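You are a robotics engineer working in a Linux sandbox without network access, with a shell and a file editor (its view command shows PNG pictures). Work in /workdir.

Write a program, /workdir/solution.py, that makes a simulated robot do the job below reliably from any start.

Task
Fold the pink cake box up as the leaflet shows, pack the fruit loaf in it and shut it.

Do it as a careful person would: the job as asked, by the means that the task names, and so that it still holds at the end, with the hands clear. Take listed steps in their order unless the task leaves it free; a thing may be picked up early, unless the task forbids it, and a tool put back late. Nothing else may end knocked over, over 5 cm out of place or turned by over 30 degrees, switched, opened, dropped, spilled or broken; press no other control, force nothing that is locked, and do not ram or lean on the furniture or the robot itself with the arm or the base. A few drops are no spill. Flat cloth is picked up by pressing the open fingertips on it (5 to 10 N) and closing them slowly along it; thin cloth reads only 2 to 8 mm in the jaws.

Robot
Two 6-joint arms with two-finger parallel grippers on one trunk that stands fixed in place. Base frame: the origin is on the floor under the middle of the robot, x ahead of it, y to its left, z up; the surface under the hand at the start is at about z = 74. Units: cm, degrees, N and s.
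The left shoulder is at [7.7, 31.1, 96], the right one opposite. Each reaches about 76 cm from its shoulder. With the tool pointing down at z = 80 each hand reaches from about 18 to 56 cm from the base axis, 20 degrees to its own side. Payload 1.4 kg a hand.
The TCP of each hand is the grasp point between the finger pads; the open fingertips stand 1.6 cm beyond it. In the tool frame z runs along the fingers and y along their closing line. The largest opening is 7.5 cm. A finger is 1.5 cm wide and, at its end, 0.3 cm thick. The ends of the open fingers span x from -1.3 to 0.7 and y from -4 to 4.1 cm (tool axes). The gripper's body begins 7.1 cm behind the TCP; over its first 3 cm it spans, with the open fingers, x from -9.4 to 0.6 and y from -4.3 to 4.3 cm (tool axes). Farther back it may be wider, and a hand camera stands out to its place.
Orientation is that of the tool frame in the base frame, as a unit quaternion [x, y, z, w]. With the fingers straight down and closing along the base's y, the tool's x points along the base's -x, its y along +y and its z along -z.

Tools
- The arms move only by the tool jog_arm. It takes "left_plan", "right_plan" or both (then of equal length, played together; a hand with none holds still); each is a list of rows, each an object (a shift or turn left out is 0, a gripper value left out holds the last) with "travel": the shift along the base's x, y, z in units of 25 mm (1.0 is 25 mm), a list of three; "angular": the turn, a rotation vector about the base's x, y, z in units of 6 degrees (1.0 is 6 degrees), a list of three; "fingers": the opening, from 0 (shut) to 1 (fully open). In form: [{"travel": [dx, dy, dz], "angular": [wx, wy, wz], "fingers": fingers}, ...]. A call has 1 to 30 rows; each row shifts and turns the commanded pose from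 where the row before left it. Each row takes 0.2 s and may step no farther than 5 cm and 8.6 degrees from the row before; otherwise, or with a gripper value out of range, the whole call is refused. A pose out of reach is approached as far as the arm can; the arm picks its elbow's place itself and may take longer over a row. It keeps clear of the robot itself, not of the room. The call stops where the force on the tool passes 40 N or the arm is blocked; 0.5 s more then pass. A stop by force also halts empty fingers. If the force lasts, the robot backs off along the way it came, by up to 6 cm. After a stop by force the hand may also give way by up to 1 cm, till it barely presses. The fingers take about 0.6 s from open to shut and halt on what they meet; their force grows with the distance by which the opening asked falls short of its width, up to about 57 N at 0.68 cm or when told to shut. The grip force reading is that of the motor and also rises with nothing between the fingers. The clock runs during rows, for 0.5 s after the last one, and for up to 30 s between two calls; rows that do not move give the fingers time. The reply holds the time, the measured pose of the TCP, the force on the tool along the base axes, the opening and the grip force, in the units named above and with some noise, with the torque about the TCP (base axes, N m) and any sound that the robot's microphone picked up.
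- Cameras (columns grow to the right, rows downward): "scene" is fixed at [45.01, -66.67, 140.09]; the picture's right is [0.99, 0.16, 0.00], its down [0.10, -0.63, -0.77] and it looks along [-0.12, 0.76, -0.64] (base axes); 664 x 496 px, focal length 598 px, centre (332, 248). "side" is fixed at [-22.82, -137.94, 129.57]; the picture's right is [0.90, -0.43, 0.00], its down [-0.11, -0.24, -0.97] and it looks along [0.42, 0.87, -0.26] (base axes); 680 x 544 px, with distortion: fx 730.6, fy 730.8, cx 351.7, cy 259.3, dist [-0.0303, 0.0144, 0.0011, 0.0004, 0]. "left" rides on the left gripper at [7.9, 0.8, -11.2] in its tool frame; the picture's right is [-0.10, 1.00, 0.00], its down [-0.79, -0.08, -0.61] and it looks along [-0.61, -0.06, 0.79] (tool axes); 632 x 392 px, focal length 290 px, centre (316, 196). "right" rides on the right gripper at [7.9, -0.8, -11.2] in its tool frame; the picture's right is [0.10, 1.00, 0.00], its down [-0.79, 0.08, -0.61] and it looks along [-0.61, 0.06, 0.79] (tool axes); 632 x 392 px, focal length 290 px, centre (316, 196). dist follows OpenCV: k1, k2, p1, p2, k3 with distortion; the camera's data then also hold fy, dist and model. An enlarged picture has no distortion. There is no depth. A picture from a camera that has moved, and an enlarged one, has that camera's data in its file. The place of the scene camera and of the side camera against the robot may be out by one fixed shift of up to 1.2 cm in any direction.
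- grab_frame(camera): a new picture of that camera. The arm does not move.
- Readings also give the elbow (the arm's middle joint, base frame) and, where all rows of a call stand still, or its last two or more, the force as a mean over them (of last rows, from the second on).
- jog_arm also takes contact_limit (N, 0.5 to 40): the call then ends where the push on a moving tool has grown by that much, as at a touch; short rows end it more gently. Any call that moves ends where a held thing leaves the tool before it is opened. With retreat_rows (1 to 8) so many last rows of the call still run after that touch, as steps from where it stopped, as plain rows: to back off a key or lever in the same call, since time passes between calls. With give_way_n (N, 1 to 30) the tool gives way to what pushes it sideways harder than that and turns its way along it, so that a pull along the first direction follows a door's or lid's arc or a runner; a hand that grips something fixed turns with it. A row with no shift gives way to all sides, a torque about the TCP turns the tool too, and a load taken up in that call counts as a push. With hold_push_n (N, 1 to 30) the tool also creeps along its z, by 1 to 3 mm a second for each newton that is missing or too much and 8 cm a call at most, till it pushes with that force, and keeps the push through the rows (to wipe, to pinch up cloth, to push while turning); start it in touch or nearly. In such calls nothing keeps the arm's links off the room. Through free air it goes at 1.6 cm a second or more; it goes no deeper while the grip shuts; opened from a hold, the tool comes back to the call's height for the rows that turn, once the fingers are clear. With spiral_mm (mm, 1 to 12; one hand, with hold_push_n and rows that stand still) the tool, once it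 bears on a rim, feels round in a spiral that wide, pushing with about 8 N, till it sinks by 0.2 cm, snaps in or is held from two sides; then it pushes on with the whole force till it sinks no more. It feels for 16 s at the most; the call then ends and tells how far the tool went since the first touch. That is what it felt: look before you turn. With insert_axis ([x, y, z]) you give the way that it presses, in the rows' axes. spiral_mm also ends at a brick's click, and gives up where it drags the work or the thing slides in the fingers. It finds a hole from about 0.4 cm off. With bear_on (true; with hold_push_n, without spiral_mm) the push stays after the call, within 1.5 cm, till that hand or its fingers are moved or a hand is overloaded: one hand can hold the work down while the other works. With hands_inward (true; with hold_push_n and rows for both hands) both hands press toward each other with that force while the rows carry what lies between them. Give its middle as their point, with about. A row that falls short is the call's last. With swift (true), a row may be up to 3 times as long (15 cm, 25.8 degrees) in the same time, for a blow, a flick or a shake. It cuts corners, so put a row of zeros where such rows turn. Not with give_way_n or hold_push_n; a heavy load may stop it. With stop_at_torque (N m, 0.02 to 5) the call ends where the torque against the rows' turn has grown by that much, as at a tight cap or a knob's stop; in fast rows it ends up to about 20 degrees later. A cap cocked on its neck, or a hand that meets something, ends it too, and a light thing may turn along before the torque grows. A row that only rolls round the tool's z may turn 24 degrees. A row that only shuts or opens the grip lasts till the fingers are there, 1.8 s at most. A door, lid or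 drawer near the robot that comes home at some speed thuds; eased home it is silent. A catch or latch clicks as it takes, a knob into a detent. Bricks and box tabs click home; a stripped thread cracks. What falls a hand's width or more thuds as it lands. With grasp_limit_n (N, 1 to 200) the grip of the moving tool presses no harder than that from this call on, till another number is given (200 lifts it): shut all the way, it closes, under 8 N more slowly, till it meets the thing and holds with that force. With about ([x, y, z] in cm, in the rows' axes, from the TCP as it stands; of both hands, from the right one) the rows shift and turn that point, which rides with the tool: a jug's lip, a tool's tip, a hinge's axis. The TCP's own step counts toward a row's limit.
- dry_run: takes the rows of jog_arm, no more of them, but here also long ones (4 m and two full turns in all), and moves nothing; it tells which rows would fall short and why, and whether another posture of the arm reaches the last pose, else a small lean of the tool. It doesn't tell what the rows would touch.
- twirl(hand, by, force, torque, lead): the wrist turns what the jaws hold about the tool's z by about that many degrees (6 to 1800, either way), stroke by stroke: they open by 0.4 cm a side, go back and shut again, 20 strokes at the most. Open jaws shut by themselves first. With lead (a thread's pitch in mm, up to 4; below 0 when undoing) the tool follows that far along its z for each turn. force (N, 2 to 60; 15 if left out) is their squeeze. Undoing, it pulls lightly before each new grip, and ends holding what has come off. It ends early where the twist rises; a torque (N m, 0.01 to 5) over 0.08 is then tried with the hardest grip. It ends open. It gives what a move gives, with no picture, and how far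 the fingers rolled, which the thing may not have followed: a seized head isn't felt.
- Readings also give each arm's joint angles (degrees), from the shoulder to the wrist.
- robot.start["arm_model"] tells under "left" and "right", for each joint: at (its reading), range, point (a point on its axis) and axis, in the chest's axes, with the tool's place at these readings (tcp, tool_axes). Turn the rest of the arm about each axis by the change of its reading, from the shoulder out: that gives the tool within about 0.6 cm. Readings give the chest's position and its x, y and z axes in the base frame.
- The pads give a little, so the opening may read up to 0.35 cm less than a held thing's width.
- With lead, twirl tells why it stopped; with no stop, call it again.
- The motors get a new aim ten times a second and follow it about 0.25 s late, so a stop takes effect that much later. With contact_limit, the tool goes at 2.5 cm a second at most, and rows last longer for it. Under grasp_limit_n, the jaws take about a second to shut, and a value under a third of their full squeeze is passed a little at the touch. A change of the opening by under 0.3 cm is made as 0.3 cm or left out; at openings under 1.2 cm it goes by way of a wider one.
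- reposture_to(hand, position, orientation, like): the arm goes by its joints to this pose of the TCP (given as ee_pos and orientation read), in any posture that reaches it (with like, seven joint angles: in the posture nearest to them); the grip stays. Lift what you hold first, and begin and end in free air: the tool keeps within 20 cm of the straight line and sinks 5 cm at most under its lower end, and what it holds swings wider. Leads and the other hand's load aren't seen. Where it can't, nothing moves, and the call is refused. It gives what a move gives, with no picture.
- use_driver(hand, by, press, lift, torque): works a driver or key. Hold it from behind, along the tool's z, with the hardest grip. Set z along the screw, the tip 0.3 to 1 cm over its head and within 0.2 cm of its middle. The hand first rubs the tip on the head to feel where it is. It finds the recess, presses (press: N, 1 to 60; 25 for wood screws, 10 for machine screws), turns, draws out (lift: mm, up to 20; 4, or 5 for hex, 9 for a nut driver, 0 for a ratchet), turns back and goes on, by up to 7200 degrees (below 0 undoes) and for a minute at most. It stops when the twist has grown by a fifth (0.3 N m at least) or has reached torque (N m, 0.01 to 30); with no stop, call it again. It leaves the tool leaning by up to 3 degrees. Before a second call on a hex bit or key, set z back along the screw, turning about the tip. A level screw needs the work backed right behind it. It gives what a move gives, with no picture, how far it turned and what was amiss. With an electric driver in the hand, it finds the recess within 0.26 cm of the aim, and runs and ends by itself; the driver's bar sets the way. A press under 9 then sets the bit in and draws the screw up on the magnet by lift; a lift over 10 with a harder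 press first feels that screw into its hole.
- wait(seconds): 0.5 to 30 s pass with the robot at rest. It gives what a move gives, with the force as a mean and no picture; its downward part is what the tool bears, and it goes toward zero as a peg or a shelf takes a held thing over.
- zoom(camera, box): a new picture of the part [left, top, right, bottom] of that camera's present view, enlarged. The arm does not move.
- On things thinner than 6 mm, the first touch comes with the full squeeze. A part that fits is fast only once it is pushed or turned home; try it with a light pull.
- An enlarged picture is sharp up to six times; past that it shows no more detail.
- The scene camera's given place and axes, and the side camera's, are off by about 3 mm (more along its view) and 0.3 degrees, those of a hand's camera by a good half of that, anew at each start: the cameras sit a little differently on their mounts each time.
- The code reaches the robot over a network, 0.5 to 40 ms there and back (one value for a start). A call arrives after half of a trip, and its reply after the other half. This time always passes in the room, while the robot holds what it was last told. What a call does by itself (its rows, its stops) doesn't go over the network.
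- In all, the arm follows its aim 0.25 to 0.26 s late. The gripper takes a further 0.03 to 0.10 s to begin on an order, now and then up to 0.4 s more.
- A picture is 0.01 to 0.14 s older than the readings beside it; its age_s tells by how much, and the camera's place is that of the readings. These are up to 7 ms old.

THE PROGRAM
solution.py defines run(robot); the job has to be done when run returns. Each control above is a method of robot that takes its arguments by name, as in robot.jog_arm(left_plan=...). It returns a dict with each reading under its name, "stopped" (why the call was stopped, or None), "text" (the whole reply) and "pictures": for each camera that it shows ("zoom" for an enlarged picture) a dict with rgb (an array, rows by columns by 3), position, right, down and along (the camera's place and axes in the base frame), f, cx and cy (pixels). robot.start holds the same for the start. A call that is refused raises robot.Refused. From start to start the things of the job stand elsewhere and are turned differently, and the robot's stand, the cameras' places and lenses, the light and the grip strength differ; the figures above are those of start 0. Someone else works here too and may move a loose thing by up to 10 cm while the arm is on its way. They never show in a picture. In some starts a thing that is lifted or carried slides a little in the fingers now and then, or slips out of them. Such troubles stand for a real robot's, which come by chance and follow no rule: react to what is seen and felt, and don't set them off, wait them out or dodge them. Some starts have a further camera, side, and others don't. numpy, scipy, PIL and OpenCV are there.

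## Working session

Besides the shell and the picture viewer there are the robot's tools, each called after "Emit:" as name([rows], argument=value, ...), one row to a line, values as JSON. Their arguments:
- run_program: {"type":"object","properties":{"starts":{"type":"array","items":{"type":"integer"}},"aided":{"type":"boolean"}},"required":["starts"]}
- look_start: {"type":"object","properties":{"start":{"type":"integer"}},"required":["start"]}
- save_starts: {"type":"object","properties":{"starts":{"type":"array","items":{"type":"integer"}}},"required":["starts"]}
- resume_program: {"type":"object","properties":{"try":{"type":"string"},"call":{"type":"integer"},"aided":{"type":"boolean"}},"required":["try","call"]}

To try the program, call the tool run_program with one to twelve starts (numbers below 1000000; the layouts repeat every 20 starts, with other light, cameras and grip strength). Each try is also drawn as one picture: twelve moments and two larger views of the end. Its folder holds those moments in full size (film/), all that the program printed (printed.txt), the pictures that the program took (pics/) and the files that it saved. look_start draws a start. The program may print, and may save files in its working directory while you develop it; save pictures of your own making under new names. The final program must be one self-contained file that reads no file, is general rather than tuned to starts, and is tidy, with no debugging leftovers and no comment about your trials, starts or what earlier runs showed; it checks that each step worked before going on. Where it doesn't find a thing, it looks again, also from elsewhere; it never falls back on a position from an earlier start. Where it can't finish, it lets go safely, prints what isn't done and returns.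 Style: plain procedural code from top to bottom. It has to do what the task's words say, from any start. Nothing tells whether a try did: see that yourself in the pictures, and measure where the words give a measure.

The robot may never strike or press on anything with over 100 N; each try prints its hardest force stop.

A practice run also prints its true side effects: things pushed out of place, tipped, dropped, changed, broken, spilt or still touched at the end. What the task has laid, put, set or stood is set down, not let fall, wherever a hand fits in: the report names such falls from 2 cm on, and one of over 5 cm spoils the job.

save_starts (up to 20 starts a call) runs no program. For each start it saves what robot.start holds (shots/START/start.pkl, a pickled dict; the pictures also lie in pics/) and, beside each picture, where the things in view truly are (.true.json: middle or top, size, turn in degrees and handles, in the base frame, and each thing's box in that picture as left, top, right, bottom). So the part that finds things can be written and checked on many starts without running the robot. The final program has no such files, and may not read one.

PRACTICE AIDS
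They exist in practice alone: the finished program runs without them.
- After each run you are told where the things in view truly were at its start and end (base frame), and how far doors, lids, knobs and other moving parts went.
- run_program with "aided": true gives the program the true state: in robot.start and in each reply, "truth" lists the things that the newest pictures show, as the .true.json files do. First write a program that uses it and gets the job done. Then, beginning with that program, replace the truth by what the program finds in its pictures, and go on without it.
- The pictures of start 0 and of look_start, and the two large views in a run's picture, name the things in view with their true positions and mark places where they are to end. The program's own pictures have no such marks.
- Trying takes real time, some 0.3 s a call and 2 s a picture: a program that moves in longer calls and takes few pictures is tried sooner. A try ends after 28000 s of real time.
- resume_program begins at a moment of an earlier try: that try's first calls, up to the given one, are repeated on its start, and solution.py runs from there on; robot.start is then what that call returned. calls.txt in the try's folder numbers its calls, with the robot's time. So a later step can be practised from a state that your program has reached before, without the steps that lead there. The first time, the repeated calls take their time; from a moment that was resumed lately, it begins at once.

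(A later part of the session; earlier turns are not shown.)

```bash
cd /workdir && cat runs/093*/log.txt | grep -v "^LOOK.*bring" | cut -c1-150 | tail -62
```

```text
 m bring:1350 #580 <41 74 100> e [0.05 -0.22 -0.04] tilt 0 | l tip [0.5 3.6 9.5] off [-0. 3. 0.7] F [-2. 8. 6.] w 4.87
 s bring:1354 #583 <38 76 101> e [-0.12 -2.54 0.06] tilt 0 | l tip [0.3 1.4 9. ] off [-0.3 0.8 0.2] F [2. 5. 8.] w 5.00
 m bring:1350 #584 <26 60 71> e [-0.57 -9.07 -0.04] tilt 0 | l tip [-0.9 0.3 6.3] off [-1.5 0.2 -1.4] F [-4. 6. 0.] w 5.11
 s bring:1354 #586 <29 53 58> e [-0.57 -9.07 -0.04] tilt 0 | l tip [0.7 0.2 7.8] off [0.1 0.1 0.1] F [1. 0. -2.] w 5.11
 m bring:1350 #587 <24 58 61> e [-0.57 -9.07 -0.04] tilt 0 | l tip [0.6 0.8 7.1] off [-0. 1.3 -0.1] F [-4. 6. 0.] w 5.11
 s bring:1354 #590 <24 63 63> e [-0.57 -9.07 -0.04] tilt 0 | l tip [0.4 -0.2 6.9] off [-0.2 0.3 -0.2] F [-2. 2. 0.] w 5.11
 m bring:1350 #591 <24 62 66> e [-0.57 -9.07 -0.04] tilt 0 | l tip [0.3 0.2 6.7] off [-0.3 0.8 0.1] F [-3. 5. 1.] w 5.11
 s bring:1354 #594 <26 64 68> e [-0.57 -9.07 -0.04] tilt 0 | l tip [0.6 -0.6 6.4] off [0. 0.1 -0.3] F [2. -3. 2.] w 5.11
 m shut_lid:1380 #595 <16 61 87> e [-0.57 -9.07 -0.04] tilt 0 | l tip [-0.3 -1.3 4.2] off [-0.9 1. -2.1] F [0. -0. 4.] w 7.00
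 w shut_lid:1381 #596 <15 62 88> e [-0.57 -9.07 -0.04] tilt 0
 m let_go:904 #597 <34 51 58> e [-0.56 -9.17 -0.04] tilt 0 | l tip [0.4 -2.2 15. ] off [-0.1 0.1 -0.3] F [-0. 1. -3.] w 7.00
 t survey_lid:1243 #599 <34 51 58> e [-0.56 -9.17 -0.04] tilt 0
LOOK 44 survey_lid:1244 #601 agree 3/43 22/59 err [ 1.1  9.1 -0.1] back 68/34 flap 88/58 cpu 2.2
TROUBLE shut_lid () the box is not where it was #601
 g clear_hands:1503 #602 <34 51 58> e [-0.56 -9.17 -0.04] tilt 0 | l tip [-7.8 12.1 20.9] off [-0.1 0. -0. ] F [3. -2. 1.] w 7.31 | r tip [-3.3 -16. 4
 m clear_hands:1507 #604 <34 51 58> e [-0.56 -9.17 -0.04] tilt 0 | r tip [-2.9 -18.2 6.7] off [0.2 0.1 -0.1] F [-0. 0. -2.] w 7.49
 m clear_hands:1507 #605 <34 51 58> e [-0.56 -9.17 -0.04] tilt 0 | r tip [-2.8 -20.4 8.5] off [0.1 0.1 -0.2] F [0. 1. -2.] w 7.49
 m clear_hands:1507 #606 <34 51 58> e [-0.56 -9.17 -0.04] tilt 0 | r tip [-2.9 -20.5 12.5] off [0. -0. -0.3] F [0. 1. -3.] w 7.49
 m clear_hands:1507 #607 <34 51 58> e [-0.56 -9.17 -0.04] tilt 0 | r tip [-3. -20.5 16.4] off [-0. -0. -0.3] F [-1. 2. -2.] w 7.49
 t find_box:918 #611 <34 51 58> e [-0.56 -9.17 -0.04] tilt 0
LOOK 46 locate:True #615 agree 64/69 83/86 92/96 122/125 err [ 0.1  0.4 -0.2]  cpu 22.3
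 t hold_front:999 #617 <34 51 58> e [-0.05 -0.36 -0.04] tilt 0
LOOK 50 hold_front:1000 #618 agree 103/106 err [ 0.1  0.4 -0.2]  cpu 0.1
 m hold_front:1001 #619 <34 51 58> e [-0.03 -0.41 -0.04] tilt 0 | r tip [-2.8 -4.7 3.4] off [-0.2 0. 0. ] F [1. -2. 3.] w 3.01
 s hold_front:1002 #622 <34 51 58> e [-0.03 -0.41 -0.04] tilt 0 | r tip [-2.6 -4.7 3.4] off [0. 0. -0.] F [-2. -2. 1.] w 3.01
 g hold_front:1003 #623 <34 50 58> e [-0.05 -0.11 0.06] tilt 0 | r tip [-2.7 -4.7 3.4] off [-0.1 0. 0. ] F [-3. -2. 0.] w 0.88
 t hold_front:1008 #625 <34 50 58> e [-0.05 -0.11 0.06] tilt 0
 m slide_held:970 #626 <34 50 58> e [0.47 8.53 0.06] tilt 0 | r tip [-2. 3.9 3.5] off [-0.1 -0.2 0.1] F [-4. -4. 0.] w 0.88
 s slide_held:971 #629 <34 50 58> e [0.57 8.64 0.06] tilt 0 | r tip [-1.8 4.1 3.4] off [0.1 0. 0. ] F [-4. -5. 2.] w 0.88
LOOK 51 hold_front:1010 #630 agree 80/81 err [0.  0.6 0.1]  cpu 0.1
 g leave_front:1014 #632 <34 50 58> e [-0.02 -0.56 -0.04] tilt 0 | r tip [-2.4 -5.1 3.5] off [0.1 -0. 0.1] F [-0. 0. -1.] w 2.97
 m leave_front:1015 #633 <34 50 58> e [-0.02 -0.56 -0.04] tilt 0 | r tip [-2.7 -21. 12. ] off [-0.1 -0. 0. ] F [4. 2. 0.] w 2.97
 t shut_lid:1364 #636 <34 50 58> e [-0.02 -0.56 -0.04] tilt 0
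 t survey_lid:1243 #638 <34 50 58> e [-0.02 -0.56 -0.04] tilt 0
LOOK 52 survey_lid:1244 #640 agree 114/116 105/114 err [0.  0.4 0. ]  cpu 0.2
 t shut_lid:1371 #643 <34 50 58> e [-0.02 -0.43 -0.04] tilt 0
 m shut_lid:1372 #644 <34 50 58> e [-0.02 -0.43 -0.04] tilt 0 | l tip [0.5 9.5 13.2] off [-0.1 0. -0.1] F [-1. -0. 2.] w 4.97
 m bring:1350 #645 <34 56 61> e [-0.02 -0.43 -0.04] tilt 0 | l tip [0.5 7.7 12.8] off [-0.1 0.1 -0.1] F [-5. 2. 0.] w 4.97
 m bring:1350 #647 <35 73 68> e [-0.03 -0.32 -0.04] tilt 0 | l tip [0.4 4.9 11.4] off [-0.1 0.4 -0.2] F [-3. 3. 1.] w 4.97
 m bring:1350 #649 <39 75 85> e [0.17 -0.94 -0.04] tilt 0 | l tip [0.7 3.2 10.5] off [0.1 1. 0. ] F [-3. 5. 2.] w 4.97
 m bring:1350 #651 <39 75 96> e [0.07 -0.87 -0.04] tilt 0 | l tip [0.5 3.1 9.5] off [-0.1 2.5 0.6] F [-3. 7. 4.] w 5.00
 s bring:1354 #654 <34 79 97> e [-0.13 -2.39 -0.04] tilt 0 | l tip [0.3 2. 8.8] off [-0.2 1.4 -0.1] F [-3. 6. 11.] w 5.11
  NOTE 655 stopped in row 4 (left hand): the held thing left the tool; the commanded pose is now the measured one
 m bring:1350 #656 <32 67 62> e [0.36 -5.26 -0.04] tilt 0 | l tip [-0. 1.6 6.5] off [-0.6 1.5 -1.2] F [-3. 5. 1.] w 4.97
 s bring:1354 #659 <45 61 58> e [0.36 -5.26 -0.04] tilt 0 | l tip [0.6 0.3 7.7] off [0. 0.2 -0.1] F [-0. -2. -2.] w 4.97
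 m bring:1350 #660 <41 62 60> e [0.36 -5.26 -0.04] tilt 0 | l tip [0.3 0.7 6.9] off [-0.3 1.2 -0.3] F [-3. 7. 0.] w 4.97
 s bring:1354 #663 <47 63 58> e [0.36 -5.26 -0.04] tilt 0 | l tip [0.3 -0.2 7. ] off [-0.3 0.3 -0.1] F [-1. 3. -0.] w 4.97
 m bring:1350 #664 <45 63 59> e [0.36 -5.26 -0.04] tilt 0 | l tip [0.1 0.3 6.6] off [-0.4 1. -0.1] F [-3. 6. 2.] w 4.97
 s bring:1354 #667 <46 66 58> e [0.37 -5.36 -0.04] tilt 0 | l tip [0.3 -0.3 6.7] off [-0.2 0.4 0. ] F [-2. 4. -0.] w 5.00
 m shut_lid:1380 #668 <22 78 60> e [0.57 -6.95 -0.04] tilt 0 | l tip [-0.2 -0.6 4.1] off [-0.8 1.7 -2.2] F [2. 1. 4.] w 7.03
 w shut_lid:1381 #669 <21 80 60> e [0.47 -6.96 -0.04] tilt 0
 m let_go:904 #670 <36 51 58> e [0.51 -7.56 -0.04] tilt 0 | l tip [0.7 -2.2 15. ] off [0.1 0.1 -0.3] F [-0. 0. -3.] w 7.03
 t survey_lid:1243 #672 <36 51 58> e [0.51 -7.56 -0.04] tilt 0
LOOK 57 survey_lid:1244 #674 agree 8/50 7/56 err [-0.   7.6 -0.8] back 72/36 bearL 93/89 flap 88/58 lid 36/51 cpu 2.2
TROUBLE shut_lid () the box is not where it was #674
 g clear_hands:1503 #675 <36 51 58> e [0.51 -7.56 -0.04] tilt 0 | l tip [-7.8 12. 21. ] off [-0.1 0. -0. ] F [4. -2. 1.] w 7.31 | r tip [-3.2 -16.1 4.
 m clear_hands:1507 #677 <36 51 58> e [0.51 -7.56 -0.04] tilt 0 | r tip [-2.9 -18.4 6.5] off [0.1 -0.1 -0.4] F [0. 0. -2.] w 7.49
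 m clear_hands:1507 #678 <36 51 58> e [0.51 -7.56 -0.04] tilt 0 | r tip [-2.7 -20.5 8.5] off [0.1 0.1 -0.4] F [0. 1. -2.] w 7.49
 m clear_hands:1507 #679 <36 51 58> e [0.51 -7.56 -0.04] tilt 0 | r tip [-2.9 -20.5 12.4] off [-0. 0.1 -0.5] F [0. 1. -4.] w 7.49
 m clear_hands:1507 #680 <36 51 58> e [0.51 -7.56 -0.04] tilt 0 | r tip [-2.9 -20.6 16.5] off [0. 0. -0.4] F [1. 1. -3.] w 7.49
GAVE UP shut the lid the box is not where it was
END back 36 bearL 89 bearR 85 fearL 90 fearR 90 flap 58 front 90 inner 92 lid 51 sideL 90 sideR 89 top 87 wingL 91 wingR 91 box [33.  -9.9 -3. ] loaf 
```

```bash
cd /workdir; grep -v "^LOOK.*bring\|clear_hands" runs/093*/log.txt | cut -c1-150 | sed -n '14,40p'
```

```text
 m bring:1350 #391 <87 8 98> e [-0.06 -0.02 -0.04] tilt 0 | l tip [-0. 3.6 12.4] off [-0.6 0.4 -0.6] F [-4. 3. 1.] w 4.90
 m bring:1350 #393 <90 15 106> e [-0.07 -0.14 -0.04] tilt 0 | l tip [0.1 1.8 11.7] off [-0.5 0.4 -0.6] F [-4. 4. 1.] w 4.90
 m bring:1350 #395 <90 27 109> e [-0.07 -0.12 -0.04] tilt 0 | l tip [0.2 0.3 10.7] off [-0.4 0.6 -0.4] F [-4. 5. 1.] w 4.90
 m bring:1350 #397 <90 40 108> e [-0.07 -0.11 -0.04] tilt 0 | l tip [0.2 -0.8 9.6] off [-0.4 1.4 -0.8] F [-4. 6. 0.] w 4.90
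 s bring:1354 #400 <90 42 98> e [-0.05 -0.51 0.06] tilt 0 | l tip [0.3 -1.9 10.1] off [-0.3 0.3 -0.2] F [2. -1. -0.] w 4.93
 m bring:1350 #401 <90 56 99> e [0.05 -0.51 -0.04] tilt 0 | l tip [0.2 -2.2 8.5] off [-0.3 -0.1 -0.3] F [-3. 6. 1.] w 4.90
 s bring:1354 #404 <86 56 98> e [0.05 -0.51 -0.04] tilt 0 | l tip [0.5 -1.9 8.9] off [-0.1 0.2 0.1] F [3. -5. 1.] w 4.90
 m bring:1350 #405 <84 67 100> e [0.05 -0.51 -0.04] tilt 0 | l tip [0.3 -1.8 7.7] off [-0.2 0.3 -0.2] F [-5. 5. 2.] w 4.93
 s bring:1354 #408 <84 67 99> e [0.05 -0.51 -0.04] tilt 0 | l tip [0.6 -1.9 7.8] off [0. 0.3 -0.1] F [3. -4. 1.] w 4.93
 m bring:1350 #409 <85 72 97> e [0.05 -0.51 -0.04] tilt 0 | l tip [0.6 -2.1 7.3] off [0. 0. 0.2] F [4. -8. 2.] w 4.90
 s bring:1354 #409 <85 72 97> e [0.05 -0.51 -0.04] tilt 0 | l tip [0.6 -2.1 7.3] off [0. 0. 0.2] F [4. -8. 2.] w 4.90
 m shut_lid:1380 #410 <90 85 26> e [0.05 -0.51 -0.04] tilt 0 | l tip [0.3 -2.3 6.5] off [-0.3 -0. 0.2] F [0. -1. 17.] w 7.00
 w shut_lid:1381 #411 <90 87 15> e [0.05 -0.51 -0.04] tilt 0
 m let_go:904 #412 <62 56 40> e [0.05 -0.51 -0.04] tilt 0 | l tip [0.3 -2.5 15. ] off [-0.3 -0.2 -0.4] F [0. 1. -2.] w 7.00
 t survey_lid:1243 #414 <51 51 41> e [0.05 -0.51 -0.04] tilt 0
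LOOK 11 survey_lid:1244 #416 agree 69/92 85/94 err [-0.  0.  0.] bearL 93/89 flap 88/41 cpu 1.8
TROUBLE shut_lid () the lid does not stay shut #416
 t find_box:918 #426 <51 51 41> e [0.02 -0.01 -0.04] tilt 0
LOOK 13 locate:True #430 agree 26/28 96/97 96/99 130/132 err [-0.   0.2  0. ] bearL 93/89 cpu 20.9
 t shut_lid:1364 #433 <51 51 41> e [0.02 -0.17 -0.04] tilt 0
 t survey_lid:1243 #435 <51 51 41> e [0.02 -0.17 -0.04] tilt 0
LOOK 17 survey_lid:1244 #437 agree 90/93 116/123 err [-0.   0.1  0. ] bearL 93/89 cpu 0.2
 t shut_lid:1371 #440 <51 51 41> e [0.01 -0.12 -0.04] tilt 0
 m shut_lid:1372 #441 <51 51 41> e [0.01 -0.12 -0.04] tilt 0 | l tip [0.6 6.3 14.3] off [0. 0.2 -0.3] F [1. -2. 3.] w 5.00
 m bring:1350 #442 <56 63 61> e [0.01 -0.12 -0.04] tilt 0 | l tip [0.7 1.8 12.3] off [0.1 0.6 0.3] F [-4. 5. 1.] w 5.04
 m bring:1350 #444 <53 64 106> e [-0.11 -0.17 -0.04] tilt 0 | l tip [0.6 2.8 9.4] off [-0. 2.3 0.6] F [-2. 6. 4.] w 5.00
 s bring:1354 #447 <54 64 106> e [-0.11 -0.17 -0.04] tilt 0 | l tip [0.5 2.4 9.1] off [-0.1 1.9 0.2] F [3. 5. 16.] w 5.08
```

```bash
cd /workdir && ls && wc -l src/*.py && sed -n '/^def on_lid/,/^# -* the loaf/p' src/task.py
```

```text
__pycache__
build.py
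lg.sh
mk.sh
mm.sh
old
pics
runs
sh.sh
shots
show.sh
solution.py
src
start0
tools
v
  130 src/dev.py
  175 src/est.py
  144 src/find.py
   80 src/kin.py
   92 src/model.py
  238 src/move.py
  103 src/see.py
  737 src/task.py
 1699 total
def on_lid(back, lid, y, z, slant, finger, tilt):
    """The left hand's pose with one fingertip at a place (y, z) in the lid's frame. The fingers slant against the lid,
    and the hand tilts toward the robot."""
    F, ref = panel_frames(box(), {'back': back, 'lid': lid})['lid'], TIP + [0.6, finger, 0]
    return hand_at([0, y, z], 180, 90 + slant, 90, ref, F) @ hinge(ref, [0, 1, 0], -tilt)


def on_flap(back, lid, flap, r, tilt, slant=90.0):
    """The pose of the left hand, opened to JAWS, with one fingertip on the flap, r from its crease, and the other on the
    lid, or off it where the slant is limited."""
    y, z = 19.8 + r * cos(flap) + CARD / 2 * sin(flap), CARD / 2 * (1 - cos(flap)) + r * sin(flap)
    return on_lid(back, lid, y, z, min(slant, np.degrees(np.arccos(z / JAWS))), -JAWS / 2, tilt)


def watching():
    return hand_at([-3, -16.5, 5], 183, 48, -87)


def shut_lid():
    """Takes the corner of lid and flap between the open fingers, bends the flap in, brings it down inside the front wall
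    and presses the lid home. The flap is bent as little as will do, since only its spring holds the lid shut;
    the right camera follows the box, which may slide meanwhile."""
    def bring(turned, flap, r):
        back = min(np.interp(turned, [back0 + lid0, 90 + 1.3 * lid0], [back0, 90]), np.interp(turned, [136, 145], [90, 86]))
        force, along = np.interp(flap, [65, 112], [0.8, 3]), min(turned, 118)
        move({'left': on_flap(back, turned - back, flap, r, tilt, 0.4 * turned + 5)}, 4,
             push={'left': box()[:3, 1:3] @ [-force * cos(along), -force * sin(along)]})
        expect(6, back=back, lid=turned - back, flap=flap)
        if turned > 130:
            settle('left', within=0.2)
        else:
            loosen((0.2, 1))
            attempt(look, 'right')
    if angle('back') + angle('lid') > 172:
        return
    if not is_at(FOR_LID, 1.5):
        hold_front(FOR_LID)
        leave_front()
    tilt = next((t for t in range(15, 30, 2) if reaches('left', on_flap(86, 66, 111, 3.3, t - 3))), 30)
    travel({'right': watching()}, 10, width={'right': 7.5})
    if angle('lid') < 15:
        travel({'left': above_lid()}, 20)
        travel({'left': raised(on_flap(86, 66, 111, 3.3, tilt), 1)}, 18)
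        look('left', 'right')
    survey_lid()
    back0, lid0, flap0 = angle('back'), angle('lid'), angle('flap')
    travel({'left': on_flap(back0, lid0, flap0 - 45, 4.8, tilt, 22)}, 18, width={'left': JAWS})
    move({'left': on_flap(back0, lid0, flap0 - 4, 3.6, tilt, 0.4 * (back0 + lid0) + 5)}, 4, free=True)
    for turned in (56, 66, 78, 92, 107, 122):
        if turned > back0 + lid0 + 5:
            bring(turned, min(flap0 + 1.3 * (turned - back0 - lid0), 95), 3.6)
    for turned, flap, r in ((136, 101, 3.6), (145, 110, 3.6), (152, 111, 3.3), (159, 111, 2.8)):
        bring(turned, flap + 6 * S['again'], r)
    require(tool('left')[2, 3] - S['aim']['left'][2, 3] < 0.6, 'the flap stands on the front wall')
    path = [on_lid(88, turned - 88, 14.7, 0, slant, 3.5, tilt) for turned, slant in ((163, 70), (165, 86), (173, 95), (182, 104))]
    move({'left': path}, 3, width={'left': 7}, push={'left': np.outer([3, 3.5, 6, 10], DOWN)}, ref=TIP + [0.6, 3.5, 0])
    wait(8)
    let_go('left', 9)
    expect(3, back=88, lid=92, flap=88)
    loosen((0.6, 2))
    survey_lid(back=(20, 92), lid=(0, 96))
    require(angle('back') + angle('lid') > 172, 'the lid does not stay shut')


# ---------------------------------------------------------------- the loaf
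```

```bash
cd /workdir && cat mk.sh lg.sh
```

```text
#!/bin/bash
# mk.sh final | mk.sh 'python lines for the dev build'
cd /workdir; cat src/kin.py src/model.py src/see.py src/est.py src/find.py src/move.py src/task.py > build.py
if [ "$1" != final ]; then cat src/dev.py >> build.py; echo -e "$1" >> build.py; [ -n "$2" ] && cat "$2" >> build.py; fi
python3 -m py_compile build.py && cp build.py solution.py
#!/bin/bash
# lg.sh run [pattern] : summary of logs
cd /workdir; for d in runs/$1*; do echo "== $d"; grep -E "${2:-LOOK|NOTE|TROUBLE|Trace|Error|STOP|GAVE|END|STEP}" $d/log.txt | sed -E 's/  */ /g; s/ cpu [0-9.]+//; s/\[ /[/g' | cut -c1-${W:-170}; done
```

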